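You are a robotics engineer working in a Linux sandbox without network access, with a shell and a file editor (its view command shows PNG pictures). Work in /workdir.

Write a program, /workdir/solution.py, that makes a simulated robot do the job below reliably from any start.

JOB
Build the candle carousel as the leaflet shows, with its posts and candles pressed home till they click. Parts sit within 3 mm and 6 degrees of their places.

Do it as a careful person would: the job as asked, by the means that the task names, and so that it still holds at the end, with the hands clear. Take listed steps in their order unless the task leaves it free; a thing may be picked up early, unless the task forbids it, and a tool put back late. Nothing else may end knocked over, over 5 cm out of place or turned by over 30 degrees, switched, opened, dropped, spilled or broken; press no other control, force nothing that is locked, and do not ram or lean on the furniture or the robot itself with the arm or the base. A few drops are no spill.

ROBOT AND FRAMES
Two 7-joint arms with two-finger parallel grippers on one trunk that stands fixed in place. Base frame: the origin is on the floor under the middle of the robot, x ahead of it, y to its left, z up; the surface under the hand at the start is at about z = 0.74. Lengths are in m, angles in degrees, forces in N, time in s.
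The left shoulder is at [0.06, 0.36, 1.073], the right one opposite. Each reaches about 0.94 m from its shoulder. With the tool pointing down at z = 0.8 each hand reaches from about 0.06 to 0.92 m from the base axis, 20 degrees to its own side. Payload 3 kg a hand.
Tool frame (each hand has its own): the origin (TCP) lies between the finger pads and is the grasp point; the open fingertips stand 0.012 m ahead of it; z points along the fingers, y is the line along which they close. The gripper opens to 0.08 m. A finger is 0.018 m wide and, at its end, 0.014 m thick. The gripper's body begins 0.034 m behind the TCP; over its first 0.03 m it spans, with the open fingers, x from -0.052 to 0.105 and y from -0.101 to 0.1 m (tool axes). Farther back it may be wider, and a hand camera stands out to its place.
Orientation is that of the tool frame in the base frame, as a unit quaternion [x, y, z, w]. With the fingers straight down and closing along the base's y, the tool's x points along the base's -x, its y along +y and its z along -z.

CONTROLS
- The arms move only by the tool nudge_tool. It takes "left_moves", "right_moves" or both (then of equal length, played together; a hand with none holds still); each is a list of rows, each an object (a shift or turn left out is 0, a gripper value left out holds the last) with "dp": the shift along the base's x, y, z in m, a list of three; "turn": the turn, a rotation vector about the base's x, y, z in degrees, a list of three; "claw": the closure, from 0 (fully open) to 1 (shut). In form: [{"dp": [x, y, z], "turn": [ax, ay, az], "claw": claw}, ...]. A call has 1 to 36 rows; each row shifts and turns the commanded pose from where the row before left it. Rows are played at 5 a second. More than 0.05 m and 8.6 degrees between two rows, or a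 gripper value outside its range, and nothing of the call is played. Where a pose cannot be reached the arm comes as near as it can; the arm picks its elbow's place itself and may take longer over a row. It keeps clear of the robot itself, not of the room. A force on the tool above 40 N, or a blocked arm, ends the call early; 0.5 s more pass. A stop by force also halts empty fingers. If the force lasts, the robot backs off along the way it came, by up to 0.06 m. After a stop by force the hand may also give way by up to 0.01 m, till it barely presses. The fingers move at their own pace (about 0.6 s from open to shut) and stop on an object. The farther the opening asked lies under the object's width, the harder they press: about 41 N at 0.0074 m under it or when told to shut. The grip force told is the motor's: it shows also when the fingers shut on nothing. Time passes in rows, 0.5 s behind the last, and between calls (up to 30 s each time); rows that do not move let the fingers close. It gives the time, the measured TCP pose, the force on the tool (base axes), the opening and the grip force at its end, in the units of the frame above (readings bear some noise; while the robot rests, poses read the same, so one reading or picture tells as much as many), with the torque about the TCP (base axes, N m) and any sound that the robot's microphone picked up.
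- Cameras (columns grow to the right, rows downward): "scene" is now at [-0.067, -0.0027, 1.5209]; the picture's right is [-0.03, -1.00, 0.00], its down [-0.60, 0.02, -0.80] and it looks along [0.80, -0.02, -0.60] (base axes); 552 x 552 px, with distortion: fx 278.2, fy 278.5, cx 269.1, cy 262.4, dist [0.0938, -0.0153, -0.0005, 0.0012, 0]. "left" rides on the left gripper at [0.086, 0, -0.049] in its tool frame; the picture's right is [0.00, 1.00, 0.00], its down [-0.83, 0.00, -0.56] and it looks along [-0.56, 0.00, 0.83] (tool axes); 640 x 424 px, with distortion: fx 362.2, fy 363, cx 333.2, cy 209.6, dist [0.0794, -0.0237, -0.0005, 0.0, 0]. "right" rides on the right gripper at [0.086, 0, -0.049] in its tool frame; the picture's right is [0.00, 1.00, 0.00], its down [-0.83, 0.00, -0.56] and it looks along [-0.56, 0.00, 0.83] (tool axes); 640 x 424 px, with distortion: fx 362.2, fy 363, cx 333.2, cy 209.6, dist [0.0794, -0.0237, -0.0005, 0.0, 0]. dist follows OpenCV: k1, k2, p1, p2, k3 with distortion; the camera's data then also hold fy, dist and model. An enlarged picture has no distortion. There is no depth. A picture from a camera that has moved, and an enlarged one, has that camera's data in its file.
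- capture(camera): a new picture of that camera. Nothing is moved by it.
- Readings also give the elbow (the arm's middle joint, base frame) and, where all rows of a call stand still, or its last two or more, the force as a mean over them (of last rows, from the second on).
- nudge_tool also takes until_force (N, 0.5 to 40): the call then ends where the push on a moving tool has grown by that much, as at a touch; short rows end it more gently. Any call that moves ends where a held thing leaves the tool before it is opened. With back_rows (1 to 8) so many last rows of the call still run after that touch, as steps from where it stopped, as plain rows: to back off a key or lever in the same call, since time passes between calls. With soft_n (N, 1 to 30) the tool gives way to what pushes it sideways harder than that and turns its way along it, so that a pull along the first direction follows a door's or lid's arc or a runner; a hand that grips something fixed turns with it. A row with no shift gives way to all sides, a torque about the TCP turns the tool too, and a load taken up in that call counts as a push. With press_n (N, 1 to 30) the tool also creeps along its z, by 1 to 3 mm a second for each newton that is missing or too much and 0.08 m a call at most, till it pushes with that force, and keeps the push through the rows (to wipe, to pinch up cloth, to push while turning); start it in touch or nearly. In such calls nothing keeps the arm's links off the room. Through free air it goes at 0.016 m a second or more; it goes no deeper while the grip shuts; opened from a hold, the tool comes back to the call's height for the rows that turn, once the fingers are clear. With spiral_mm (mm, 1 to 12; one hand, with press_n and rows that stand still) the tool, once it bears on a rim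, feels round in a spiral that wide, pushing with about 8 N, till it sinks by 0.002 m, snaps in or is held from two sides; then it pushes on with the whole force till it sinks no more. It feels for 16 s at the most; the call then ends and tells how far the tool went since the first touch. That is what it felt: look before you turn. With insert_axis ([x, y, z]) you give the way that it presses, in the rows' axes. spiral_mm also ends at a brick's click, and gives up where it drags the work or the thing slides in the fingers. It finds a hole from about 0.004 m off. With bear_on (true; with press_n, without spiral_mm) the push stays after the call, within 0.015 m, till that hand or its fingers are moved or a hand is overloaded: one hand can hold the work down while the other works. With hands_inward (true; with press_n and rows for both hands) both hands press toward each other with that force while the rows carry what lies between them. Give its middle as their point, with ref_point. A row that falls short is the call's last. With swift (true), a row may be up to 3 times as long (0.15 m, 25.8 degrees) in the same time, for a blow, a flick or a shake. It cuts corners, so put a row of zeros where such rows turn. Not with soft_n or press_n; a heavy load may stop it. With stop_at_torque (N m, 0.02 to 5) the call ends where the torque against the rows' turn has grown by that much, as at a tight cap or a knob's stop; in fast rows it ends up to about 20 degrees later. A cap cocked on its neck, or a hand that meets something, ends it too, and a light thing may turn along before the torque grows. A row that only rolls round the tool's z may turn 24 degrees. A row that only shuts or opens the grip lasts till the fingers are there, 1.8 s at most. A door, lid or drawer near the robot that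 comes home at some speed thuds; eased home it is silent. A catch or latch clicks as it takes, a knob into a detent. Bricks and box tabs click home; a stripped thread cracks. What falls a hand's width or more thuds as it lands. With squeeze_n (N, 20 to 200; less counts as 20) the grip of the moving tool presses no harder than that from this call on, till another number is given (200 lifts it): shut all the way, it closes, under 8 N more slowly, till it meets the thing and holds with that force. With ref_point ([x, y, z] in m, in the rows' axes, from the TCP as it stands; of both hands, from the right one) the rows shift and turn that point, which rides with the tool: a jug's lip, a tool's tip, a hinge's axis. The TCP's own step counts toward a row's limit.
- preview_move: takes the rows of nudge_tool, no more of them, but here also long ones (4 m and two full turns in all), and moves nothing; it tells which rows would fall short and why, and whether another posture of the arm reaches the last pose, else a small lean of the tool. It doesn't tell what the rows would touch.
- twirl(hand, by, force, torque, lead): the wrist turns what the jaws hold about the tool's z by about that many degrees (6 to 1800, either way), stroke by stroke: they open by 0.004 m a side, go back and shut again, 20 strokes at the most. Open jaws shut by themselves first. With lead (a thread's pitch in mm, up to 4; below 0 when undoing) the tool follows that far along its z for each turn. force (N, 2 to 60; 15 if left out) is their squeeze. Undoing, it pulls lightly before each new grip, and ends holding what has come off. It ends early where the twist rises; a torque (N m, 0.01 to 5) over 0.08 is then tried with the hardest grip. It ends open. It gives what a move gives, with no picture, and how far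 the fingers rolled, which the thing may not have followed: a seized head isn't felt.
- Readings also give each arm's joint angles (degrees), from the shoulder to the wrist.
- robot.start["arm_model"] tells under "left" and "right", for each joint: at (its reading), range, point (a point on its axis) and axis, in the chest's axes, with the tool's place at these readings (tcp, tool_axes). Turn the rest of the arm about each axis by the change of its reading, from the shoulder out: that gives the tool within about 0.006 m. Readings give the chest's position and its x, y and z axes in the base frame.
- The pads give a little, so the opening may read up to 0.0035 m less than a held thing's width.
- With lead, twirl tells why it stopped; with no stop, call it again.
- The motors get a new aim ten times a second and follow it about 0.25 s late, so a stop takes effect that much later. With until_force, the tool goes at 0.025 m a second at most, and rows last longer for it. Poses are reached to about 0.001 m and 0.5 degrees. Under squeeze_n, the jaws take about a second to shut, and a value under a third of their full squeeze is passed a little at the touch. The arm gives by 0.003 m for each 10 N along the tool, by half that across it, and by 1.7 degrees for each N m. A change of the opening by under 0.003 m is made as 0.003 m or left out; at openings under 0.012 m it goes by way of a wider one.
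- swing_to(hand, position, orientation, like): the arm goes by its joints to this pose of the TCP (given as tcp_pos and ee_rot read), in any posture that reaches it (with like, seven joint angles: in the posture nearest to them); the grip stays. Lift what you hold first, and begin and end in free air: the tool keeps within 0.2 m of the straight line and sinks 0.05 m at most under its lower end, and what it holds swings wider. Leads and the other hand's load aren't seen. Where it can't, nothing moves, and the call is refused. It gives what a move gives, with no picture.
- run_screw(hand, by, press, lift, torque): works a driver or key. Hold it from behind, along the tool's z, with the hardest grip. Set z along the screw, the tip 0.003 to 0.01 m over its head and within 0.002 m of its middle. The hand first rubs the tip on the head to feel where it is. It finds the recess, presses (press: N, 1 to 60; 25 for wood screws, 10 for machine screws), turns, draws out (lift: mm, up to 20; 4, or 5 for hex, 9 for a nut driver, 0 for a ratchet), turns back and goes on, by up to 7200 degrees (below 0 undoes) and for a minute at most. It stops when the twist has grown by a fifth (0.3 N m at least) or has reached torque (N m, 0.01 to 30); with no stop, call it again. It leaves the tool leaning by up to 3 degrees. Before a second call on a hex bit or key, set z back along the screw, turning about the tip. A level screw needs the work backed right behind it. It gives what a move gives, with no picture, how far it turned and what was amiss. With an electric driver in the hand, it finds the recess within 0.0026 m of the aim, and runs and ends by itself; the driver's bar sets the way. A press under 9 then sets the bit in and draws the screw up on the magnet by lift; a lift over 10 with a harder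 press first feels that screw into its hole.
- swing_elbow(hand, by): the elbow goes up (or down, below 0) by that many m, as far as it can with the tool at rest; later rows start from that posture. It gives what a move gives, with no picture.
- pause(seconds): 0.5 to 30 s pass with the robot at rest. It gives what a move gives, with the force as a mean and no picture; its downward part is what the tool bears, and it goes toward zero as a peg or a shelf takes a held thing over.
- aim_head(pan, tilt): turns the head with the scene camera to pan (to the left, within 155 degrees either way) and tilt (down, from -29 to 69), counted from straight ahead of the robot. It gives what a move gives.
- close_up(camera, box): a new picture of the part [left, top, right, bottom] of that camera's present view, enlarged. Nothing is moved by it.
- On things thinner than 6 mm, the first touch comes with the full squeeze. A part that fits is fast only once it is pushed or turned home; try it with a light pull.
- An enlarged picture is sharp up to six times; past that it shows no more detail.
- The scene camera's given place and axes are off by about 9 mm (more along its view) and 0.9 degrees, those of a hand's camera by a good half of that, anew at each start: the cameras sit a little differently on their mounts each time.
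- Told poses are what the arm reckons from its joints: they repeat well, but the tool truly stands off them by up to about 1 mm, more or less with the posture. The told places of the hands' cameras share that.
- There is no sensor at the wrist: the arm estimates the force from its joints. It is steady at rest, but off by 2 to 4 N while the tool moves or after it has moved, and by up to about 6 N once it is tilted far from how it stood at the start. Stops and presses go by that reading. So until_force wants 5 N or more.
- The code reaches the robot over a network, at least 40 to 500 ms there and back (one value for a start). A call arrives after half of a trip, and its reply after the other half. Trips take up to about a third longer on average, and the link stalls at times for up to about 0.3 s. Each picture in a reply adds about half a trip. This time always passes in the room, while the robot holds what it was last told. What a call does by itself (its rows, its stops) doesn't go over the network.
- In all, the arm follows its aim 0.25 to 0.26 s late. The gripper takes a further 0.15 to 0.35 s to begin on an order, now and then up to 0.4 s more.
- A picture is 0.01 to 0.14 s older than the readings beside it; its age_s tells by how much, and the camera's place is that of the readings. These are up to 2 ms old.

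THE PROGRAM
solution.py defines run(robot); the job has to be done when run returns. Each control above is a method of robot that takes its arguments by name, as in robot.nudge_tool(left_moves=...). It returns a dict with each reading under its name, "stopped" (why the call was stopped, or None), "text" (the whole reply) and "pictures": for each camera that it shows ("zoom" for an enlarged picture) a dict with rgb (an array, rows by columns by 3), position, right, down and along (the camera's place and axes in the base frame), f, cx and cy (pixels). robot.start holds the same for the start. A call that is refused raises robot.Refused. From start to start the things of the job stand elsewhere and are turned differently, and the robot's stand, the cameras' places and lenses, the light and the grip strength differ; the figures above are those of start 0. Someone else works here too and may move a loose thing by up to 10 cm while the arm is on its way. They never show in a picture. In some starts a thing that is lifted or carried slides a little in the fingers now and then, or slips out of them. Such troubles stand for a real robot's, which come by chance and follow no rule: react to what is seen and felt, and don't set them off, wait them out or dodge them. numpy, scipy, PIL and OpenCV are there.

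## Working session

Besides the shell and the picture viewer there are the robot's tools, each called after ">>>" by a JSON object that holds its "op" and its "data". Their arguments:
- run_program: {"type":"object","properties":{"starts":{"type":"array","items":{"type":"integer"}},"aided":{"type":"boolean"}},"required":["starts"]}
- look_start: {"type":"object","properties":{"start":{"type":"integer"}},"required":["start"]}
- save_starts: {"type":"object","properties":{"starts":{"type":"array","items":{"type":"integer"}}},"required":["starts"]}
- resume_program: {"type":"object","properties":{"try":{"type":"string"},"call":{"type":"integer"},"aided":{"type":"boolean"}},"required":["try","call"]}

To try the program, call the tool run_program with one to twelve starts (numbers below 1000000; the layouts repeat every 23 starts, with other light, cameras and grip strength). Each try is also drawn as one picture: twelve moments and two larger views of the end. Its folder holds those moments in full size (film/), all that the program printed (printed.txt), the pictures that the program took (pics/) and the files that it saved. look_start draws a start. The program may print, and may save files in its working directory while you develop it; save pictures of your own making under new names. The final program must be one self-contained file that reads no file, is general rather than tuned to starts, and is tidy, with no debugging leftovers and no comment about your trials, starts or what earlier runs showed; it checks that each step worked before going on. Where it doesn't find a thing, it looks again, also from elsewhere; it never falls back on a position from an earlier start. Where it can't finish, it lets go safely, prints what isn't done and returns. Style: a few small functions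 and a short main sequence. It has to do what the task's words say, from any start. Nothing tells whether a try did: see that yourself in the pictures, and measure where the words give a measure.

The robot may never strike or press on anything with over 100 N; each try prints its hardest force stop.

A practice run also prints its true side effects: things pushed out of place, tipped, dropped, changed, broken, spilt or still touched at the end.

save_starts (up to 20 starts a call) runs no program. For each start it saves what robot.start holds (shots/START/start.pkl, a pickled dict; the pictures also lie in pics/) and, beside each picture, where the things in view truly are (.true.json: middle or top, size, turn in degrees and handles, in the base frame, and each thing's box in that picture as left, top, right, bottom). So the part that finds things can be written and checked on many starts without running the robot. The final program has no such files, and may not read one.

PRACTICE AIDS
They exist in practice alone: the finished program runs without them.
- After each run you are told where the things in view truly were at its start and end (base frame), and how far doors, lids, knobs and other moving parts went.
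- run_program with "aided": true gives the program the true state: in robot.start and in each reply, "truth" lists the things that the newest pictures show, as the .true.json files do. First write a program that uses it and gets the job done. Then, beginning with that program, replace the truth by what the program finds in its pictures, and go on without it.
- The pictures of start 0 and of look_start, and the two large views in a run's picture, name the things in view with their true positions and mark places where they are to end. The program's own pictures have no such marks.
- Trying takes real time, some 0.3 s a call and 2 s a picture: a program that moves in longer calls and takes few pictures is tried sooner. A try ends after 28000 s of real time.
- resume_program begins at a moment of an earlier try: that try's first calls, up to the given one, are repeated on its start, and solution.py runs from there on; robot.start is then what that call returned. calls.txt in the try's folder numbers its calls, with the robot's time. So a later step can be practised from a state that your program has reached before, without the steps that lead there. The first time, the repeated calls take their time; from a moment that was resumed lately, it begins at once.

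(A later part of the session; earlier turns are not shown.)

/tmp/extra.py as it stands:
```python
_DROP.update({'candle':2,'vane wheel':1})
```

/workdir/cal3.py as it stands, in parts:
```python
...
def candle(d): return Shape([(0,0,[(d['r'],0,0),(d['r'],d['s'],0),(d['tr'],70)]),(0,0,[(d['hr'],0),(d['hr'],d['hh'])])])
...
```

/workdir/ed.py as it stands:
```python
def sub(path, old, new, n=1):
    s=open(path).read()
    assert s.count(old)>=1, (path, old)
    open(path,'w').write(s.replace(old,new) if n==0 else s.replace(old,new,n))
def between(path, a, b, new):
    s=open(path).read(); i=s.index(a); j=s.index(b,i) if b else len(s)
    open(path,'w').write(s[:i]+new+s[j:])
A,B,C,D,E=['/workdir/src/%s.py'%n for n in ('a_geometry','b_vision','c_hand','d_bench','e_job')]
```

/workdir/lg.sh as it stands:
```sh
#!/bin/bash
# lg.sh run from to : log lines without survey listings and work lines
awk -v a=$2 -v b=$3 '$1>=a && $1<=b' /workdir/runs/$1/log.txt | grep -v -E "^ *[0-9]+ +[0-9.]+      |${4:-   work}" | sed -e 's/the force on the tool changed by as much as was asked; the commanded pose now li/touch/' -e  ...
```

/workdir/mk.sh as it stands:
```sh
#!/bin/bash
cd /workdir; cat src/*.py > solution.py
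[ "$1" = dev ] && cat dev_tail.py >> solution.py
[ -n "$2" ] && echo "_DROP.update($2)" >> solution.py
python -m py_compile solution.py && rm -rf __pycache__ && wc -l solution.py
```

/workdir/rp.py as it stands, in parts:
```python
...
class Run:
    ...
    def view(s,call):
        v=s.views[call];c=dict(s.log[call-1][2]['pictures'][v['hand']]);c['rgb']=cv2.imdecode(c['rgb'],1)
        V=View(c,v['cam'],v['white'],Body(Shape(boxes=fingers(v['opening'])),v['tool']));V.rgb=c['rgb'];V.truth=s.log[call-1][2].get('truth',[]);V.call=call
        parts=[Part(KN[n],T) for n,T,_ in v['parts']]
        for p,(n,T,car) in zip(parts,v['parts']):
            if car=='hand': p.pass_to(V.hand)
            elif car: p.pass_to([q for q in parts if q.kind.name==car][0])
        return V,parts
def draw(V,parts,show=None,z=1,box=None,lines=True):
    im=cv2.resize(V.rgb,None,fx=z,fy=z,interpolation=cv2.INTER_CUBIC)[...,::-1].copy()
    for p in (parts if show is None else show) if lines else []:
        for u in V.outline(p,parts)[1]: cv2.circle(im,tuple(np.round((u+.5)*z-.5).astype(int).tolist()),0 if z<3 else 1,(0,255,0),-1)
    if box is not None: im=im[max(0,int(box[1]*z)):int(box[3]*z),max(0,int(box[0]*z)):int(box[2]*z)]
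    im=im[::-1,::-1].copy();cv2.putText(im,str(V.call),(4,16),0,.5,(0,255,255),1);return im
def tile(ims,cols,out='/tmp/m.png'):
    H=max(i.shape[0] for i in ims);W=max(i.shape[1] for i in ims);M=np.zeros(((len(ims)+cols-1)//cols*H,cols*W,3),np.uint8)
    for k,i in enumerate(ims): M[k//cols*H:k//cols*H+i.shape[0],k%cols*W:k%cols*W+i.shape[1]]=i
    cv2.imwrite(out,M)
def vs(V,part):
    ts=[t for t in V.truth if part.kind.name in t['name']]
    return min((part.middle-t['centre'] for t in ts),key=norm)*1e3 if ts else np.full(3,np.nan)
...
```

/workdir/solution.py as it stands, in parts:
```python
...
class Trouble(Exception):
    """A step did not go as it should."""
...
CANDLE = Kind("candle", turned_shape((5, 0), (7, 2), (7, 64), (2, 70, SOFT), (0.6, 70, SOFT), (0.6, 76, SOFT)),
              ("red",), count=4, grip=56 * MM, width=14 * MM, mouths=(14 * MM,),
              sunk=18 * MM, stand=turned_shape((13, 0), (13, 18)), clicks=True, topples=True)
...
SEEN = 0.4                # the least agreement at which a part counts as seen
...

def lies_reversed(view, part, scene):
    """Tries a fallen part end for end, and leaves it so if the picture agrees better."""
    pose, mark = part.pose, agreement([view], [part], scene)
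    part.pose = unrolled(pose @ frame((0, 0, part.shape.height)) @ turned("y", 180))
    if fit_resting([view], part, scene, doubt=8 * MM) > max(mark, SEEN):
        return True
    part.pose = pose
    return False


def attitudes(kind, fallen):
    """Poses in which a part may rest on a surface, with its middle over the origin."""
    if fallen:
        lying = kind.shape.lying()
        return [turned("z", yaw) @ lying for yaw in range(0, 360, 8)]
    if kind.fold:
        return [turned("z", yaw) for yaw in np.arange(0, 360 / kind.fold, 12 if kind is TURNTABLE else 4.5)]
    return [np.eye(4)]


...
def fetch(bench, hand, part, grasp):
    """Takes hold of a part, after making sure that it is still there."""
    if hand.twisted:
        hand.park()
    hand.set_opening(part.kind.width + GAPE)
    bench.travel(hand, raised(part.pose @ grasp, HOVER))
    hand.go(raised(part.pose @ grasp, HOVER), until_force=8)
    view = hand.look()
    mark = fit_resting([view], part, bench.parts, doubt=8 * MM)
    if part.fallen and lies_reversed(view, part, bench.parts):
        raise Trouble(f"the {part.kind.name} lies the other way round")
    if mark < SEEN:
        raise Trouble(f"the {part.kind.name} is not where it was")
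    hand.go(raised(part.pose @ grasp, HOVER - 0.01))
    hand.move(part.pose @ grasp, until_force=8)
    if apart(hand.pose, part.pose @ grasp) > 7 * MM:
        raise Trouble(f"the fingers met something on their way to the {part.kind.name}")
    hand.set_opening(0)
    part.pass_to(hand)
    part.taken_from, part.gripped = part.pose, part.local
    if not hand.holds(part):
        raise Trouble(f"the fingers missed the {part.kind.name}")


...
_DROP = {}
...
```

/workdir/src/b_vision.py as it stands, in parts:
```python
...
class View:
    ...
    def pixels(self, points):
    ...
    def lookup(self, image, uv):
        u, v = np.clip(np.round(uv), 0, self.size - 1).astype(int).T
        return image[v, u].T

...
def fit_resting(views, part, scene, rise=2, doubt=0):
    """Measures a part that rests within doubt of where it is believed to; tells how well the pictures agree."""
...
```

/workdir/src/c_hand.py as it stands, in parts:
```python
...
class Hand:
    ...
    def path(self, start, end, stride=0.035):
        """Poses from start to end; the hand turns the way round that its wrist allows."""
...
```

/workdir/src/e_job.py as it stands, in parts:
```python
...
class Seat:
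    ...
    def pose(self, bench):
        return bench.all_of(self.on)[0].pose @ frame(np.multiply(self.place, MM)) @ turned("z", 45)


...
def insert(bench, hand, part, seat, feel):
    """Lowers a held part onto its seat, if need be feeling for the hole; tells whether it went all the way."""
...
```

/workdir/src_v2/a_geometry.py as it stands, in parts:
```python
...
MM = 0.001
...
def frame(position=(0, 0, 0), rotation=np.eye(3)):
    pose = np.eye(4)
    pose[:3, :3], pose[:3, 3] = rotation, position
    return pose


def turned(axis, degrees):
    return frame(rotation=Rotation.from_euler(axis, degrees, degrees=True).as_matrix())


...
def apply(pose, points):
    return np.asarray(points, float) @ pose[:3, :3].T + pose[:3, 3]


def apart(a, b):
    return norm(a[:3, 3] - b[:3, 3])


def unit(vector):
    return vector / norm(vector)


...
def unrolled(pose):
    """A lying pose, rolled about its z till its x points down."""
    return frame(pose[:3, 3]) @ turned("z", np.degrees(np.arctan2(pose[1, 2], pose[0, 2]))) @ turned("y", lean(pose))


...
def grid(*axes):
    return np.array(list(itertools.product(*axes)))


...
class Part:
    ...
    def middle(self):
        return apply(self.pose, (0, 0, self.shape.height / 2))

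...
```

```bash
cd /workdir; for s in 9 10 11; do grep -E "survey|candle .* vs truth|SAMPLE" runs/021_start$s/log.txt | tail -n +6 | grep -v -E "rest|fetched" | cut -c1-130 | tr -s ' '; done; python - <<'E'
from rp import *
R=Run('021_start9')
for c in range(168,176):
    n,k,o=R.log[c-1]; print(c,n,o.get('right_tcp_pos'),o.get('right_joint angles'),[l[:160] for l in o['text'].split('\n') if 'short' in l])
E
```

```text
 143 256.1 survey 4 views 42s
 143 256.1 candle [830.7 -9.1 747.7] lean 87.4 spin -178 0.61 vs truth [-1.2 -0.6 2.4]
 143 256.1 candle [564. -69.8 745.4] lean 0.0 spin 0 0.69 vs truth [-0. 0.2 2.4]
 143 256.1 candle [621.5 -73.6 753.5] lean 89.5 spin -28 0.57 vs truth [1. 0.4 0.8]
 143 256.1 candle [630.4 18.6 747.8] lean 92.7 spin -162 0.64 vs truth [-6.7 -1.1 -1. ]
 152 303.2 SAMPLE 0 7
 162 323.8 SAMPLE 0 7
 169 328.6 SAMPLE 1 7
 144 284.2 survey 4 views 33s
 144 284.2 candle [ 770.6 -112.9 753.9] lean 89.6 spin 151 0.73 vs truth [-2.7 0.4 1.1]
 144 284.2 candle [ 514.1 -118.7 745.8] lean 0.0 spin 0 0.70 vs truth [ 0.1 -0.6 2.8]
 144 284.2 candle [ 512.8 -178.1 746.5] lean 0.0 spin 0 0.67 vs truth [-0.2 -0.1 3.5]
 144 284.2 candle [ 557.2 -128.8 754.8] lean 91.0 spin 85 0.64 vs truth [-0.7 2. 1.1]
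 149 323.3 SAMPLE 0 12
 156 329.9 SAMPLE 0 12
 163 335.5 SAMPLE 1 12
 170 343.5 SAMPLE 0 15
 177 350.3 SAMPLE 0 15
 184 361.4 SAMPLE 1 15
 191 372.1 SAMPLE 1 15
 143 277.9 survey 4 views 8s
 143 277.9 candle [ 692.6 -300.2 753.2] lean 89.9 spin -120 0.69 vs truth [-0.6 -1.9 0.3]
 143 277.9 candle [ 818.1 -350.3 752.2] lean 89.2 spin 121 0.79 vs truth [-0.3 1.4 -0.3]
 143 277.9 candle [ 602.8 -148. 745.5] lean 0.0 spin 0 0.69 vs truth [-0.2 0. 2.5]
 143 277.9 candle [ 604. -207.9 746.5] lean 0.0 spin 0 0.73 vs truth [-0. 0.1 3.5]
 148 298.8 SAMPLE 0 12
 158 325.0 SAMPLE 0 12
 165 332.5 SAMPLE 1 12
 172 340.1 SAMPLE 1 12
 179 347.9 SAMPLE 0 13
 186 354.6 SAMPLE 0 13
 193 360.1 SAMPLE 1 13
168 nudge_tool [0.791, -0.0106, 0.8166] [32.6, 60.4, -9.2, 67.5, 0.6, 37.1, -153.5] []
169 capture None None []
170 close_up None None []
171 nudge_tool [0.791, -0.0106, 0.8166] [32.6, 60.4, -9.2, 67.5, 0.6, 37.1, -153.5] []
172 nudge_tool [0.7908, -0.0107, 0.8606] [33.9, 55.8, -10.8, 69.3, 2.1, 40.0, -154.7] []
173 nudge_tool [0.7211, -0.062, 0.8606] [37.5, 75.9, -30.8, 29.3, 13.4, 99.5, -39.7] ['right hand out of reach, approached as far as the arm can: row 17 (row 17: the arm is stretched; short by 0.001 m and 4.0 degrees)']
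174 nudge_tool [0.7176, -0.0654, 0.8599] [35.5, 78.2, -30.0, 24.2, 13.9, 103.0, -36.0] ['right hand out of reach, approached as far as the arm can: row 1 (row 1: the arm is stretched; short by 0.001 m and 4.0 degrees)']
175 nudge_tool [0.7136, -0.0676, 0.8605] [35.1, 77.5, -29.1, 25.1, 14.4, 103.8, -33.2] ['right hand out of reach, approached as far as the arm can: row 1 (row 1: the arm is stretched; short by 0.001 m and 4.0 degrees)']
```

```bash
cd /workdir; cat > t_flip.py <<'E'
from rp import *
import re
def samples():
    for name in ('021_start9','021_start10','021_start11'):
        R=Run(name)
        for l in open(R.dir+'/log.txt'):
            if m:=re.match(r' *(\d+) +[\d.]+ SAMPLE (\d) (\d+)',l): yield R,int(m[1]),int(m[2]),int(m[3])
if __name__=='__main__':
  ims=[]
  for R,c,flip,i in samples():
    V,parts=R.view(c);p=parts[i];p0=p.pose
    m1=fit_resting([V],p,parts,doubt=8*MM);a=p.pose;v1=vs(V,p)@a[:3,2]
    p.pose=unrolled(a@frame((0,0,p.shape.height))@turned('y',180));m2=fit_resting([V],p,parts,doubt=8*MM);v2=vs(V,p)@p.pose[:3,2]
    if flip: m1,m2,v1,v2=m2,m1,v2,v1
    print(R.dir[-7:],c,flip,'right %.2f (%.1f) wrong %.2f (%.1f)'%(m1,v1,m2,v2))
    u=V.pixels(p.middle[None])[0];u=np.clip(u,(110,110),(530,314))
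    if not flip: p.pose=a
    ims.append(draw(V,parts,[p],box=(u[0]-80,u[1]-110,u[0]+80,u[1]+110),z=1.5))
  tile(ims,6)
E
python t_flip.py
```

```text
_start9 152 0 right 0.61 (1.3) wrong 0.62 (8.3)
_start9 162 0 right 0.53 (0.4) wrong 0.65 (9.3)
_start9 169 1 right 0.49 (0.8) wrong 0.60 (9.2)
start10 149 0 right 0.75 (3.1) wrong 0.61 (6.5)
start10 156 0 right 0.68 (2.4) wrong 0.67 (4.0)
start10 163 1 right 0.71 (3.0) wrong 0.64 (5.0)
start10 170 0 right 0.75 (2.9) wrong 0.57 (6.3)
start10 177 0 right 0.68 (2.0) wrong 0.66 (7.3)
start10 184 1 right 0.77 (2.9) wrong 0.57 (6.5)
start10 191 1 right 0.73 (2.1) wrong 0.65 (5.4)
start11 148 0 right 0.71 (2.2) wrong 0.62 (8.3)
start11 158 0 right 0.71 (3.2) wrong 0.64 (6.2)
start11 165 1 right 0.71 (3.2) wrong 0.64 (6.6)
start11 172 1 right 0.72 (3.0) wrong 0.69 (6.5)
start11 179 0 right 0.72 (2.8) wrong 0.61 (7.6)
start11 186 0 right 0.71 (2.3) wrong 0.70 (7.1)
start11 193 1 right 0.71 (2.2) wrong 0.69 (5.8)
```

View /tmp/m.png

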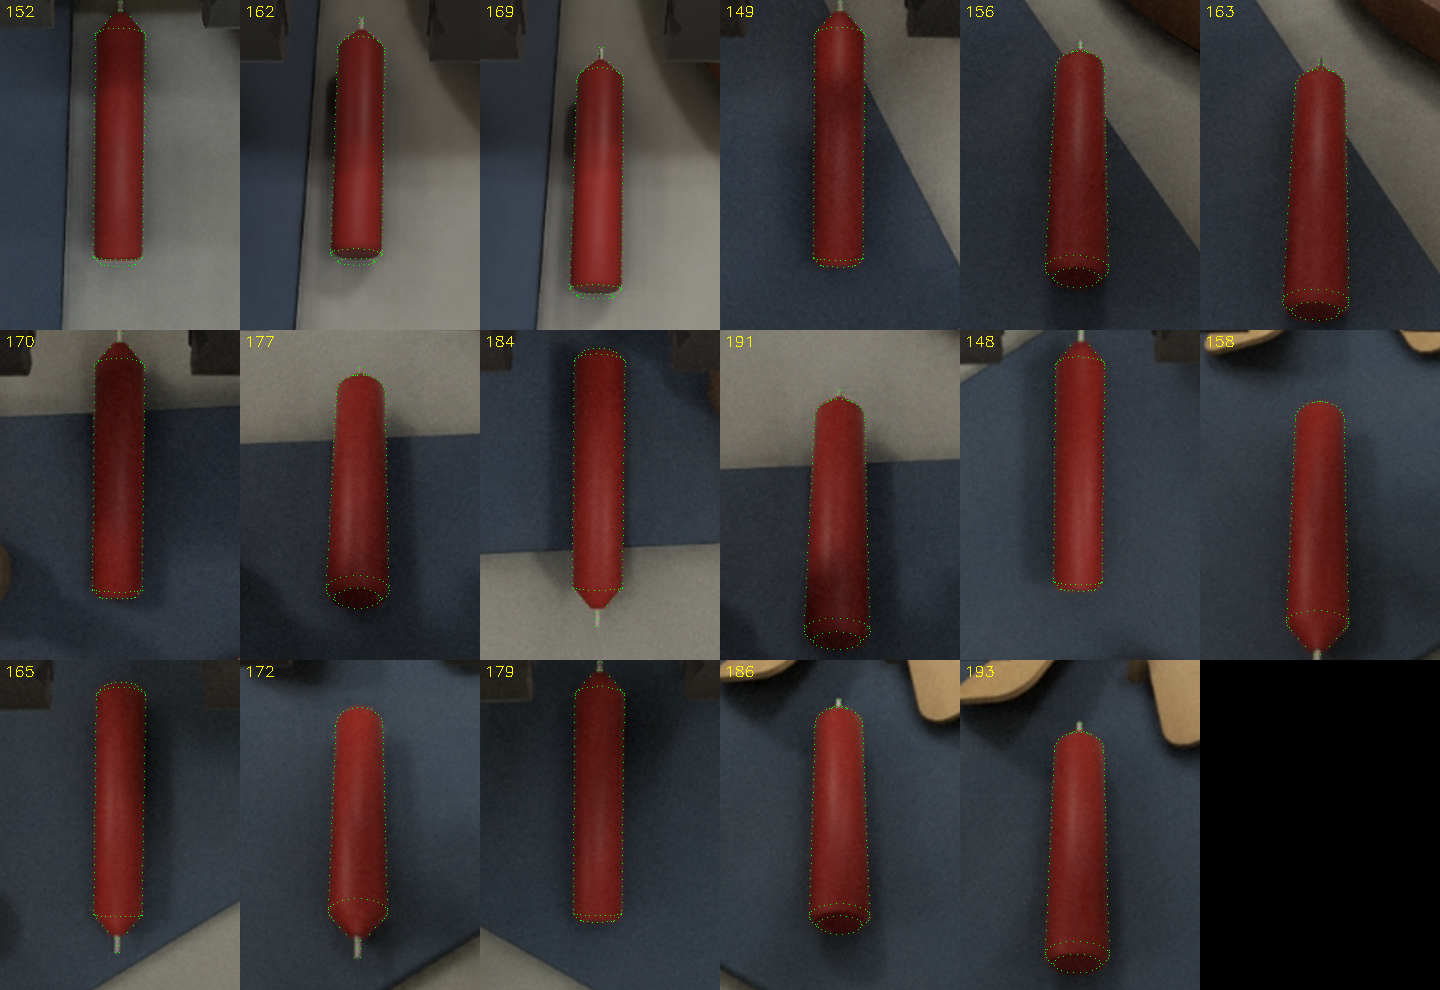

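```bash
cd /workdir; cat > /tmp/t.py <<'E'
import os,sys; os.chdir('/workdir'); sys.path.insert(0,'/workdir')
from t_flip import *
def taper(view,part):
    spots = grid([0], np.arange(-8, 8.1, 0.5), np.arange(-12, 85, 0.5)) * MM
    widths = view.lookup(view.masks["red"], view.pixels(apply(part.pose, spots))).reshape(33, -1).sum(0)
    ends = widths[widths > 3]
    return ends[:8].mean()/2, ends[-8:].mean()/2
R20=Run('020_start5')
S=list(samples())+[(R20,c,1,[i for i,p in enumerate(R20.view(c)[1]) if p.carrier is None and p.fallen and apart(p.pose,R20.view(c)[0].pose)<.2][0]) for c in (305,489)]
for R,c,flip,i in S:
    V,parts=R.view(c);p=parts[i];p0=p.pose
    m1=fit_resting([V],p,parts,rise=5,doubt=8*MM);a=p.pose;t1=taper(V,p)
    sight=np.degrees(np.arcsin(unit(V.pose[:3,3]-p.middle)@a[:3,2]))
    p.pose=unrolled(a@frame((0,0,p.shape.height))@turned('y',180));m2=fit_resting([V],p,parts,rise=5,doubt=8*MM)
    if flip: m1,m2,t1=m2,m1,t1[::-1]
    print(R.dir[-7:],c,flip,'sight %.0f right %.2f wrong %.2f | foot %.1f tip %.1f'%(sight,m1,m2,*t1))
E
python /tmp/t.py
```

```text
_start9 152 0 sight -7 right 0.62 wrong 0.60 | foot 11.7 tip 6.1
_start9 162 0 sight -22 right 0.58 wrong 0.64 | foot 13.2 tip 7.8
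_start9 169 1 sight 21 right 0.59 wrong 0.55 | foot 13.4 tip 7.2
start10 149 0 sight -8 right 0.76 wrong 0.60 | foot 12.1 tip 6.6
start10 156 0 sight -38 right 0.68 wrong 0.67 | foot 10.4 tip 8.1
start10 163 1 sight 33 right 0.71 wrong 0.65 | foot 11.2 tip 8.0
start10 170 0 sight -9 right 0.74 wrong 0.56 | foot 12.0 tip 6.1
start10 177 0 sight -39 right 0.68 wrong 0.68 | foot 10.4 tip 7.2
start10 184 1 sight -7 right 0.75 wrong 0.58 | foot 11.5 tip 6.8
start10 191 1 sight 34 right 0.72 wrong 0.64 | foot 10.9 tip 8.1
start11 148 0 sight -8 right 0.72 wrong 0.64 | foot 12.2 tip 7.3
start11 158 0 sight 32 right 0.72 wrong 0.64 | foot 8.1 tip 7.9
start11 165 1 sight -10 right 0.72 wrong 0.63 | foot 10.9 tip 7.0
start11 172 1 sight -38 right 0.72 wrong 0.68 | foot 7.4 tip 7.4
start11 179 0 sight -9 right 0.73 wrong 0.61 | foot 12.6 tip 7.7
start11 186 0 sight -39 right 0.71 wrong 0.70 | foot 10.6 tip 8.4
start11 193 1 sight 34 right 0.73 wrong 0.68 | foot 11.3 tip 9.4
_start5 305 1 sight -0 right 0.69 wrong 0.60 | foot 11.1 tip 6.8
_start5 489 1 sight 0 right 0.68 wrong 0.60 | foot 10.9 tip 6.3
```

```bash
cd /workdir; python - <<'E'
from ed import *
between(B,'def lies_reversed','def attitudes','''def lies_reversed(view, candle):
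    """Whether a fallen candle is pointed where its foot is believed to be, and blunt at its other end."""
    across, along = np.arange(-8, 8.1, 0.5), np.arange(-12, 85, 0.5)
    red = view.lookup(view.masks["red"], view.pixels(apply(candle.pose, grid([0], across, along) * MM)))
    widths = red.reshape(len(across), -1).sum(0) / 2
    widths = widths[widths > 1.5]
    return len(widths) > 100 and widths[:8].mean() < 9 and widths[-8:].mean() > 10


''')
sub(E,'''    mark = fit_resting([view], part, bench.parts, doubt=8 * MM)
    if part.fallen and lies_reversed(view, part, bench.parts):
        raise Trouble(f"the {part.kind.name} lies the other way round")
    if mark < SEEN:
        raise Trouble(f"the {part.kind.name} is not where it was")
''','''    if fit_resting([view], part, bench.parts, doubt=8 * MM) < SEEN:
        raise Trouble(f"the {part.kind.name} is not where it was")
    if part.kind is CANDLE and part.fallen and lies_reversed(view, part):
        part.pose = unrolled(part.pose @ frame((0, 0, 67 * MM)) @ turned("y", 180))
        raise Trouble("the candle lies the other way round")
''')
E
python mkres.py 020_start5 296; sed -n 800,804p runs/020_start5/calls.txt; cat >> solution.py <<'E'
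_DROP.update({'vane wheel':1})
E
```

```text
1328 solution.py
800 1394.8 s nudge_tool
801 1395.8 s nudge_tool
802 1396.8 s nudge_tool
803 1396.8 s capture
804 1400.1 s nudge_tool
```

>>> {"op": "resume_program", "data": {"try": "020_start5", "call": 803, "aided": true}}

```text
start 5: the program ran to its end; ended at 1935 s after 275 calls; force stops 0; side effects: none; picture: runs/022_start5/film.png
truly, at the start (base frame, m): carousel base middle [0.67, 0.065, 0.758], turned -90.0 degrees; carousel turntable middle [0.627, 0.252, 0.761], turned -86.0 degrees; wooden snowman middle [0.558, 0.394, 0.773], turned -90.0 degrees; wooden fir middle [0.725, 0.444, 0.773], turned 88.0 degrees; wooden fir middle [0.523, 0.303, 0.773], turned -86.0 degrees; top cross middle [0.642, 0.396, 0.758], turned -86.0 degrees; brass spindle middle [0.541, 0.23, 0.821], turned -86.0 degrees; vane wheel middle [0.673, -0.175, 0.769], turned 78.0 degrees; turned post middle [0.764, 0.434, 0.804], turned -86.0 degrees; turned post middle [0.769, 0.375, 0.804], turned -86.0 degrees; turned post middle [0.773, 0.315, 0.804], turned -86.0 degrees; turned post middle [0.777, 0.255, 0.804], turned -86.0 degrees; slim candle middle [0.501, -0.137, 0.781], turned -85.0 degrees; slim candle middle [0.506, -0.197, 0.781], turned -85.0 degrees; slim candle middle [0.512, -0.256, 0.781], turned -85.0 degrees; slim candle middle [0.518, -0.316, 0.781], turned -85.0 degrees
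truly, at the end (base frame, m): carousel base middle [0.601, 0.064, 0.758], turned -92.0 degrees; carousel turntable middle [0.601, 0.064, 0.779], turned -79.0 degrees; wooden snowman middle [0.611, 0.093, 0.797], turned -179.0 degrees; wooden fir middle [0.571, 0.058, 0.797], turned -20.0 degrees; wooden fir middle [0.621, 0.041, 0.797], turned 166.0 degrees; top cross middle [0.601, 0.064, 0.877], turned -92.0 degrees; brass spindle middle [0.601, 0.064, 0.851], turned -150.0 degrees; vane wheel middle [0.602, 0.064, 0.931], turned 74.0 degrees; turned post middle [0.553, 0.019, 0.819], turned -162.0 degrees; turned post middle [0.646, 0.016, 0.819], turned -103.0 degrees; turned post middle [0.555, 0.112, 0.819], turned -146.0 degrees; turned post middle [0.649, 0.109, 0.819], turned -64.0 degrees; slim candle middle [0.603, 0.15, 0.798], turned 168.0 degrees; slim candle middle [0.687, 0.062, 0.798], turned -162.0 degrees; slim candle middle [0.515, 0.066, 0.798], turned 140.0 degrees; slim candle middle [0.598, -0.022, 0.798], turned 115.0 degrees
Trying again: the candle lies the other way round.
Trying again: the candle is not where it was.
Trying again: the candle lies the other way round.
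Trying again: dropped on purpose.
built
```

```bash
cd /workdir; python ev.py 022_start5 | cut -c1-170; ./lg.sh 022_start5 0 280 "   work|held|->" | head -70
```

```text
== 022_start5
2 ** MOVED slim candle [0. 0. 0.] now [ 535. -135. 763.] tilt 111
2 ** MOVED slim candle [0. 0. 0.] now [ 460. -458. 747.] tilt 90
10 TROUBLE in fetch the candle lies the other way round
44 ** SLID slim candle [-0.5 -0.2 -0.2] tilt 90->44 z 980 w 12.6
55 ** SLID slim candle [ 0.5 -0.8 0.2] tilt 44->0 z 937 w 12.6
79 TROUBLE in fetch the candle is not where it was
109 TROUBLE in fetch the candle lies the other way round
140 ** SLID slim candle [ 0.5 -0.2 -0.1] tilt 111->91 z 878 w 12.8
142 ** FELL slim candle [ -0.5 0.4 -10.7] now [495. -76. 747.] tilt 90
181 ** SLID slim candle [-0.7 0.1 -0.3] tilt 90->38 z 976 w 12.4
193 ** SLID slim candle [-0.3 0.4 0.4] tilt 38->1 z 989 w 12.4
226 ** FELL vane wheel [ 0.8 1.4 -127.5] now [ 666. -161. 769.] tilt 0
226 -> ['heard: thud'] [0.6653, -0.163, 0.9104] [-0.6, -2.1, 0.1] 0.0499
275 END cpu 139
 1 1397.9 CHOOSE 1s right candle [ 483.2 -480.4 747.5] lean 90.0 spin 136 | tool [ 443.1 -441.3 756.9] lean 130.0 spin 136 | seat [ -0. -86. 23.]
 10 1417.2 rest candle moved [-0.6 0. -0. ] lean 89.8 0.58 vs truth [-4.7 4.2 0.6]
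 10 1417.2 TROUBLE in fetch the candle lies the other way round
 34 1452.3 survey 4 views 4s
 34 1452.3 base at [600.8 64. 738.9] lean 0.1 spin -1
 34 1452.3 CHOOSE 1s right candle [ 434.9 -433.9 747.8] lean 90.4 spin -44 | tool [ 475. -472.9 757. ] lean 134.6 spin -44 | seat [ -0. -86. 23.]
 39 1461.9 rest candle moved [-0.6 -0.3 0.5] lean 90.5 0.67 vs truth [ 1.5 -2.6 0.9]
 42 1466.7 fetched [ 434.3 -434.1 748.2] lean 90.5 spin -44 vs truth [ 1.5 -2.6 0.9] w 12.6 local [33.5 -0. 46.2] lean 135.0 spin -0
 50 1480.9 inspected [32.8 0.3 47.9] lean 135.5 spin 1 0.83 vs truth [ 2.4 -0.7 0.7] 0.2s
 60 1499.3 aligned True [ 0.2 -0.1 22.2] lean 0.2 spin -0 | tool [598.1 -32.9 842.2] lean 135.5 spin 89
 62 1502.5 inserted True [ 0.3 -0.3 0.6] lean 0.2 spin 0
 66 1505.6 pressed True
 70 1508.7 rest candle moved [0.1 0.1 0.1] lean 0.1 0.57 vs truth [ 0.3 -0.8 2.8]
 70 1508.7 DONE candle
 70 1508.7 CHOOSE none
 70 1508.7 DETOUR 13s left candle [ 564.2 -134.8 754. ] lean 84.3 spin -175 | tool [ 534.1 -137.4 761.9] lean 174.3 spin 5 | to [645.1 177. 752.7] lean 90.0 spin 60
 79 1546.7 rest candle moved [-1.9 -0.5 -0.7] lean 83.4 0.34 vs truth [-10.5 -0.4 -5.3]
 79 1546.7 TROUBLE in fetch the candle is not where it was
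 100 1573.0 survey 4 views 39s
 100 1573.0 base at [600.6 63.9 739. ] lean 0.1 spin -1
 100 1573.0 CHOOSE 0s left candle [ 563.2 -135.4 753.7] lean 70.8 spin -179 | tool [ 510.4 -136.2 772.1] lean 144.2 spin -179 | seat [ 0. 86. 23.]
 109 1623.1 rest candle moved [1.5 1. 2.9] lean 72.8 0.60 vs truth [-6.5 -0.1 4.8]
 109 1623.1 TROUBLE in fetch the candle lies the other way round
 130 1653.7 survey 4 views 3s
 130 1653.7 base at [600.9 64. 738.9] lean 0.1 spin -1
 130 1653.7 CHOOSE none
 130 1653.7 DETOUR 11s right candle [ 500.8 -136.4 775.9] lean 109.5 spin 1 | tool [ 529.5 -136. 765.7] lean 160.5 spin 1 | to [530.7 -76.7 752.7] lean 90.0 spin 180
 135 1676.8 rest candle moved [ 0.1 -0.4 0.5] lean 110.4 0.66 vs truth [ 1.6 -1.1 0.1]
 138 1681.4 fetched [ 501. -136.8 776.4] lean 110.4 spin 1 vs truth [ 1.6 -0.1 0.1] w 12.8 local [30. -0.2 0.3] lean 90.3 spin -0
 167 1732.4 survey 4 views 36s
 167 1732.4 CHOOSE 1s left candle [529.8 -76.4 747.8] lean 89.6 spin -180 | tool [473.8 -76.9 757.2] lean 130.4 spin -180 | seat [ 0. 86. 23.]
 176 1781.6 rest candle moved [1.2 0.9 0.6] lean 90.3 0.72 vs truth [-2. 0.3 1.2]
 179 1786.5 fetched [531. -75.5 748.4] lean 90.3 spin -180 vs truth [-2. 0.3 1.2] w 12.4 local [26. -0.6 50.6] lean 140.2 spin 0
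 187 1801.0 inspected [23.8 -1. 52.9] lean 141.6 spin 0 0.74 vs truth [ 0.4 -0.7 0.2] 0.2s
 201 1824.4 aligned True [ 0.3 -0.2 21.8] lean 0.3 spin -0 | tool [602.9 164. 839.8] lean 141.5 spin -91
 203 1827.7 inserted True [ 0.8 -0.1 0.7] lean 0.4 spin -0
 207 1830.7 pressed True
 211 1833.8 rest candle moved [-0. -0.3 -0.1] lean 0.0 0.59 vs truth [-0.8 -0.3 2. ]
 211 1833.8 DONE candle
 211 1833.8 CHOOSE 1s right vane wheel [ 672.8 -175.9 746.2] lean 0.8 spin 33 | tool [ 673.2 -175.6 783.2] lean 179.2 spin 63 | seat [ 0 0 168]
 220 1852.0 rest vane wheel moved [ 0.3 0.4 -0.2] lean 0.1 0.93 vs truth [ 0. -0.5 0. ]
 223 1856.9 fetched [ 673.1 -175.6 746. ] lean 0.1 spin 33 vs truth [ 0. -0.5 0. ] w 22.9 local [ 0.3 0.1 36.9] lean 179.9 spin 30
 225 1859.2 DROPPING vane wheel [ 665.3 -163.1 872.8] lean 1.5 spin 33
 254 1898.3 survey 4 views 5s
 254 1898.3 base at [601. 63.9 738.7] lean 0.1 spin -1
 254 1898.3 CHOOSE 1s right vane wheel [ 665.3 -162.3 746.6] lean 0.6 spin 33 | tool [ 665.5 -162. 783.6] lean 179.4 spin 93 | seat [ 0 0 168]
 259 1910.9 rest vane wheel moved [ 0.7 0.3 -0.8] lean 0.1 0.93 vs truth [-0. -0.9 -0.2]
 262 1915.5 fetched [ 666. -162. 745.8] lean 0.1 spin 33 vs truth [-1. -0.9 -0.2] w 22.9 local [-0.1 0.5 37.7] lean 179.9 spin 60
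 269 1928.5 aligned True [-0.2 -0.2 25.1] lean 0.3 spin -0 | tool [600.9 63.2 971.2] lean 179.7 spin 89
 271 1931.6 inserted True [ 1.2 0.7 -1. ] lean 0.5 spin -0
 275 1934.7 rest vane wheel moved [ 0.6 -0.2 -0.5] lean 0.2 0.91 vs truth [-0.2 -0.3 0.1]
 275 1934.7 DONE vane wheel
 275 1934.7 END cpu 139
```

```bash
cd /workdir; ./mk.sh dev; rm -rf src_v2; cp -r src src_v2
```

```text
1328 solution.py
```

>>> {"op": "run_program", "data": {"starts": [6,8,9,10,11,27], "aided": true}}

```text
start 6: the program ran to its end; ended at 925 s after 505 calls; force stops 0; side effects: none; picture: runs/023_start6/film.png
truly, at the start (base frame, m): carousel base middle [0.737, -0.002, 0.758], turned -86.0 degrees; carousel turntable middle [0.724, 0.2, 0.761], turned -86.0 degrees; wooden snowman middle [0.638, 0.358, 0.773], turned -46.0 degrees; wooden fir middle [0.615, 0.313, 0.773], turned -86.0 degrees; wooden fir middle [0.803, 0.195, 0.773], turned 84.0 degrees; top cross middle [0.75, 0.362, 0.758], turned -133.0 degrees; brass spindle middle [0.638, 0.178, 0.821], turned -86.0 degrees; vane wheel middle [0.73, -0.267, 0.769], turned -87.0 degrees; turned post middle [0.861, 0.383, 0.804], turned -86.0 degrees; turned post middle [0.865, 0.323, 0.804], turned -86.0 degrees; turned post middle [0.87, 0.263, 0.804], turned -86.0 degrees; turned post middle [0.874, 0.204, 0.804], turned -86.0 degrees; slim candle middle [0.591, -0.185, 0.781], turned -89.0 degrees; slim candle middle [0.592, -0.245, 0.781], turned -89.0 degrees; slim candle middle [0.592, -0.305, 0.781], turned -89.0 degrees; slim candle middle [0.593, -0.365, 0.781], turned -89.0 degrees
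truly, at the end (base frame, m): carousel base middle [0.659, 0.0, 0.758], turned -86.0 degrees; carousel turntable middle [0.659, 0.0, 0.779], turned -41.0 degrees; wooden snowman middle [0.639, -0.023, 0.797], turned -148.0 degrees; wooden fir middle [0.689, -0.005, 0.797], turned 23.0 degrees; wooden fir middle [0.649, 0.029, 0.797], turned -17.0 degrees; top cross middle [0.659, 0.001, 0.877], turned -176.0 degrees; brass spindle middle [0.659, 0.001, 0.851], turned -97.0 degrees; vane wheel middle [0.659, 0.002, 0.931], turned -56.0 degrees; turned post middle [0.709, -0.043, 0.819], turned -127.0 degrees; turned post middle [0.615, -0.05, 0.819], turned 172.0 degrees; turned post middle [0.609, 0.044, 0.819], turned 173.0 degrees; turned post middle [0.702, 0.05, 0.819], turned -172.0 degrees; slim candle middle [0.745, 0.006, 0.798], turned 36.0 degrees; slim candle middle [0.653, 0.086, 0.798], turned -97.0 degrees; slim candle middle [0.665, -0.086, 0.798], turned -117.0 degrees; slim candle middle [0.573, -0.006, 0.798], turned 172.0 degrees
The carousel is built.

start 8: the program ran to its end; ended at 1165 s after 678 calls; force stops 0; side effects: none; picture: runs/023_start8/film.png
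truly, at the start (base frame, m): carousel base middle [0.782, 0.058, 0.758], turned -90.0 degrees; carousel turntable middle [0.712, 0.24, 0.761], turned 96.0 degrees; wooden snowman middle [0.657, 0.364, 0.773], turned -113.0 degrees; wooden fir middle [0.806, 0.275, 0.773], turned -26.0 degrees; wooden fir middle [0.798, 0.222, 0.773], turned 12.0 degrees; top cross middle [0.751, 0.367, 0.758], turned -89.0 degrees; brass spindle middle [0.633, 0.229, 0.821], turned -86.0 degrees; vane wheel middle [0.811, -0.201, 0.769], turned 59.0 degrees; turned post middle [0.857, 0.432, 0.804], turned -86.0 degrees; turned post middle [0.861, 0.372, 0.804], turned -86.0 degrees; turned post middle [0.865, 0.312, 0.804], turned -86.0 degrees; turned post middle [0.869, 0.253, 0.804], turned -86.0 degrees; slim candle middle [0.605, -0.126, 0.781], turned -89.0 degrees; slim candle middle [0.607, -0.186, 0.781], turned -89.0 degrees; slim candle middle [0.608, -0.246, 0.781], turned -89.0 degrees; slim candle middle [0.61, -0.306, 0.781], turned -89.0 degrees
truly, at the end (base frame, m): carousel base middle [0.749, 0.06, 0.758], turned -90.0 degrees; carousel turntable middle [0.749, 0.06, 0.779], turned -29.0 degrees; wooden snowman middle [0.734, 0.086, 0.797], turned -127.0 degrees; wooden fir middle [0.78, 0.06, 0.797], turned -56.0 degrees; wooden fir middle [0.734, 0.033, 0.797], turned -137.0 degrees; top cross middle [0.749, 0.06, 0.877], turned 0.0 degrees; brass spindle middle [0.75, 0.06, 0.851], turned -42.0 degrees; vane wheel middle [0.812, -0.201, 0.769], turned 59.0 degrees; turned post middle [0.796, 0.013, 0.819], turned -86.0 degrees; turned post middle [0.702, 0.013, 0.819], turned -132.0 degrees; turned post middle [0.796, 0.107, 0.819], turned -102.0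 degrees; turned post middle [0.702, 0.107, 0.819], turned -117.0 degrees; slim candle middle [0.749, 0.146, 0.798], turned -101.0 degrees; slim candle middle [0.607, -0.186, 0.781], turned -89.0 degrees; slim candle middle [0.663, 0.06, 0.798], turned 148.0 degrees; slim candle middle [0.749, -0.026, 0.798], turned -87.0 degrees
Trying again: no hand can bring a candle to its seat.
Trying again: no hand can bring a candle to its seat.
Trying again: no hand can bring a candle to its seat.
Trying again: no hand can bring a candle to its seat.
Trying again: no hand can bring a candle to its seat.
Trying again: no hand can bring a candle to its seat.
Trying again: no hand can bring a candle to its seat.
Trying again: no hand can bring a candle to its seat.
Trying again: no hand can bring a candle to its seat.
Trying again: no hand can bring a candle to its seat.
Stopped: too many tries with a candle. Not in place: 1 x candle, 1 x vane wheel.

start 9: the program ran to its end; ended at 945 s after 570 calls; force stops 0; side effects: none; picture: runs/023_start9/film.png
truly, at the start (base frame, m): carousel base middle [0.703, 0.112, 0.758], turned -94.0 degrees; carousel turntable middle [0.665, 0.308, 0.761], turned -90.0 degrees; wooden snowman middle [0.565, 0.49, 0.773], turned -90.0 degrees; wooden fir middle [0.565, 0.428, 0.773], turned -90.0 degrees; wooden fir middle [0.586, 0.361, 0.773], turned 147.0 degrees; top cross middle [0.713, 0.443, 0.758], turned 17.0 degrees; brass spindle middle [0.578, 0.292, 0.821], turned -90.0 degrees; vane wheel middle [0.751, -0.196, 0.77], turned -157.0 degrees; turned post middle [0.815, 0.48, 0.804], turned -90.0 degrees; turned post middle [0.815, 0.42, 0.804], turned -90.0 degrees; turned post middle [0.815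, 0.36, 0.804], turned -90.0 degrees; turned post middle [0.815, 0.3, 0.804], turned -90.0 degrees; slim candle middle [0.565, -0.07, 0.781], turned -90.0 degrees; slim candle middle [0.565, -0.13, 0.781], turned -90.0 degrees; slim candle middle [0.565, -0.19, 0.781], turned -90.0 degrees; slim candle middle [0.565, -0.25, 0.781], turned -90.0 degrees
truly, at the end (base frame, m): carousel base middle [0.607, 0.113, 0.758], turned -93.0 degrees; carousel turntable middle [0.607, 0.113, 0.779], turned -47.0 degrees; wooden snowman middle [0.6, 0.143, 0.797], turned -168.0 degrees; wooden fir middle [0.585, 0.092, 0.797], turned -123.0 degrees; wooden fir middle [0.637, 0.104, 0.797], turned 85.0 degrees; top cross middle [0.607, 0.114, 0.877], turned -3.0 degrees; brass spindle middle [0.608, 0.113, 0.851], turned -108.0 degrees; vane wheel middle [0.608, 0.113, 0.931], turned -168.0 degrees; turned post middle [0.562, 0.162, 0.819], turned 117.0 degrees; turned post middle [0.656, 0.158, 0.819], turned -16.0 degrees; turned post middle [0.558, 0.069, 0.819], turned -153.0 degrees; turned post middle [0.652, 0.064, 0.819], turned -179.0 degrees; slim candle middle [0.693, 0.109, 0.798], turned -149.0 degrees; slim candle middle [0.521, 0.117, 0.798], turned 11.0 degrees; slim candle middle [0.611, 0.199, 0.798], turned -124.0 degrees; slim candle middle [0.603, 0.027, 0.798], turned -126.0 degrees
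Trying again: the right hand does not reach its aim.
The carousel is built.

start 10: the program ran to its end; ended at 1183 s after 637 calls; force stops 0; side effects: none; picture: runs/023_start10/film.png
truly, at the start (base frame, m): carousel base middle [0.68, 0.059, 0.758], turned -92.0 degrees; carousel turntable middle [0.653, 0.253, 0.761], turned 102.0 degrees; wooden snowman middle [0.553, 0.423, 0.773], turned -55.0 degrees; wooden fir middle [0.538, 0.378, 0.773], turned -89.0 degrees; wooden fir middle [0.562, 0.32, 0.773], turned -63.0 degrees; top cross middle [0.663, 0.402, 0.758], turned -89.0 degrees; brass spindle middle [0.554, 0.242, 0.821], turned -89.0 degrees; vane wheel middle [0.644, -0.227, 0.769], turned -95.0 degrees; turned post middle [0.787, 0.435, 0.804], turned -89.0 degrees; turned post middle [0.788, 0.375, 0.804], turned -89.0 degrees; turned post middle [0.79, 0.315, 0.804], turned -89.0 degrees; turned post middle [0.791, 0.255, 0.804], turned -89.0 degrees; slim candle middle [0.514, -0.118, 0.781], turned -92.0 degrees; slim candle middle [0.513, -0.178, 0.781], turned -92.0 degrees; slim candle middle [0.511, -0.238, 0.781], turned -92.0 degrees; slim candle middle [0.509, -0.298, 0.781], turned -92.0 degrees
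truly, at the end (base frame, m): carousel base middle [0.592, 0.058, 0.758], turned -93.0 degrees; carousel turntable middle [0.592, 0.059, 0.779], turned 94.0 degrees; wooden snowman middle [0.578, 0.031, 0.797], turned -171.0 degrees; wooden fir middle [0.623, 0.06, 0.797], turned -146.0 degrees; wooden fir middle [0.575, 0.084, 0.797], turned -31.0 degrees; top cross middle [0.592, 0.059, 0.877], turned 177.0 degrees; brass spindle middle [0.593, 0.058, 0.851], turned -124.0 degrees; vane wheel middle [0.593, 0.058, 0.931], turned -93.0 degrees; turned post middle [0.636, 0.01, 0.819], turned -106.0 degrees; turned post middle [0.543, 0.014, 0.819], turned -133.0 degrees; turned post middle [0.547, 0.107, 0.819], turned -92.0 degrees; turned post middle [0.641, 0.103, 0.819], turned -94.0 degrees; slim candle middle [0.506, 0.062, 0.798], turned 131.0 degrees; slim candle middle [0.596, 0.144, 0.798], turned -126.0 degrees; slim candle middle [0.588, -0.027, 0.798], turned -138.0 degrees
Trying again: the cross slipped out.
The carousel is built.

start 11: the program ran to its end; ended at 998 s after 559 calls; force stops 0; side effects: none; picture: runs/023_start11/film.png
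truly, at the start (base frame, m): carousel base middle [0.723, 0.034, 0.758], turned -89.0 degrees; carousel turntable middle [0.733, 0.211, 0.761], turned 172.0 degrees; wooden snowman middle [0.651, 0.377, 0.773], turned 172.0 degrees; wooden fir middle [0.82, 0.185, 0.773], turned 94.0 degrees; wooden fir middle [0.67, 0.304, 0.773], turned 126.0 degrees; top cross middle [0.767, 0.37, 0.758], turned -93.0 degrees; brass spindle middle [0.628, 0.192, 0.821], turned -90.0 degrees; vane wheel middle [0.752, -0.2, 0.769], turned -1.0 degrees; turned post middle [0.865, 0.38, 0.804], turned -90.0 degrees; turned post middle [0.865, 0.32, 0.804], turned -90.0 degrees; turned post middle [0.865, 0.26, 0.804], turned -90.0 degrees; turned post middle [0.865, 0.2, 0.804], turned -90.0 degrees; slim candle middle [0.603, -0.148, 0.781], turned -89.0 degrees; slim candle middle [0.604, -0.208, 0.781], turned -89.0 degrees; slim candle middle [0.605, -0.268, 0.781], turned -89.0 degrees; slim candle middle [0.606, -0.328, 0.781], turned -89.0 degrees
truly, at the end (base frame, m): carousel base middle [0.659, 0.024, 0.758], turned -88.0 degrees; carousel turntable middle [0.659, 0.024, 0.779], turned 137.0 degrees; wooden snowman middle [0.68, 0.047, 0.797], turned 96.0 degrees; wooden fir middle [0.629, 0.032, 0.797], turned -98.0 degrees; wooden fir middle [0.668, -0.005, 0.797], turned 158.0 degrees; top cross middle [0.659, 0.025, 0.877], turned -178.0 degrees; brass spindle middle [0.66, 0.025, 0.851], turned -133.0 degrees; vane wheel middle [0.661, 0.024, 0.931], turned 62.0 degrees; turned post middle [0.707, -0.021, 0.819], turned -131.0 degrees; turned post middle [0.614, -0.024, 0.819], turned 170.0 degrees; turned post middle [0.611, 0.069, 0.819], turned -163.0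 degrees; turned post middle [0.704, 0.073, 0.819], turned -179.0 degrees; slim candle middle [0.745, 0.027, 0.798], turned 151.0 degrees; slim candle middle [0.656, 0.11, 0.798], turned -99.0 degrees; slim candle middle [0.662, -0.062, 0.798], turned -118.0 degrees; slim candle middle [0.573, 0.021, 0.798], turned 169.0 degrees
Trying again: the left hand was stopped on its way.
The carousel is built.

start 27: the program ran to its end; ended at 956 s after 589 calls; force stops 0; side effects: none; picture: runs/023_start27/film.png
truly, at the start (base frame, m): carousel base middle [0.69, 0.113, 0.758], turned -89.0 degrees; carousel turntable middle [0.696, 0.298, 0.761], turned -20.0 degrees; wooden snowman middle [0.534, 0.487, 0.773], turned -89.0 degrees; wooden fir middle [0.555, 0.444, 0.773], turned -126.0 degrees; wooden fir middle [0.551, 0.385, 0.773], turned 88.0 degrees; top cross middle [0.66, 0.448, 0.758], turned -89.0 degrees; brass spindle middle [0.549, 0.289, 0.821], turned -89.0 degrees; vane wheel middle [0.688, -0.204, 0.769], turned 86.0 degrees; turned post middle [0.785, 0.48, 0.804], turned -89.0 degrees; turned post middle [0.785, 0.42, 0.804], turned -89.0 degrees; turned post middle [0.786, 0.36, 0.804], turned -89.0 degrees; turned post middle [0.786, 0.3, 0.804], turned -89.0 degrees; slim candle middle [0.495, -0.07, 0.781], turned -87.0 degrees; slim candle middle [0.498, -0.13, 0.781], turned -87.0 degrees; slim candle middle [0.501, -0.19, 0.781], turned -87.0 degrees; slim candle middle [0.503, -0.25, 0.781], turned -87.0 degrees
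truly, at the end (base frame, m): carousel base middle [0.6, 0.112, 0.758], turned -90.0 degrees; carousel turntable middle [0.6, 0.112, 0.779], turned -90.0 degrees; wooden snowman middle [0.569, 0.111, 0.797], turned -105.0 degrees; wooden fir middle [0.615, 0.085, 0.797], turned -126.0 degrees; wooden fir middle [0.616, 0.138, 0.797], turned -78.0 degrees; top cross middle [0.6, 0.111, 0.877], turned -90.0 degrees; brass spindle middle [0.6, 0.111, 0.851], turned -135.0 degrees; vane wheel middle [0.6, 0.111, 0.931], turned 165.0 degrees; turned post middle [0.554, 0.159, 0.819], turned -163.0 degrees; turned post middle [0.553, 0.065, 0.819], turned -134.0 degrees; turned post middle [0.647, 0.065, 0.819], turned -105.0 degrees; turned post middle [0.647, 0.158, 0.819], turned -165.0 degrees; slim candle middle [0.514, 0.112, 0.798], turned 50.0 degrees; slim candle middle [0.686, 0.111, 0.798], turned -147.0 degrees; slim candle middle [0.6, 0.198, 0.798], turned -74.0 degrees; slim candle middle [0.6, 0.026, 0.798], turned -129.0 degrees
Trying again: the right hand does not reach its aim.
The carousel is built.
```

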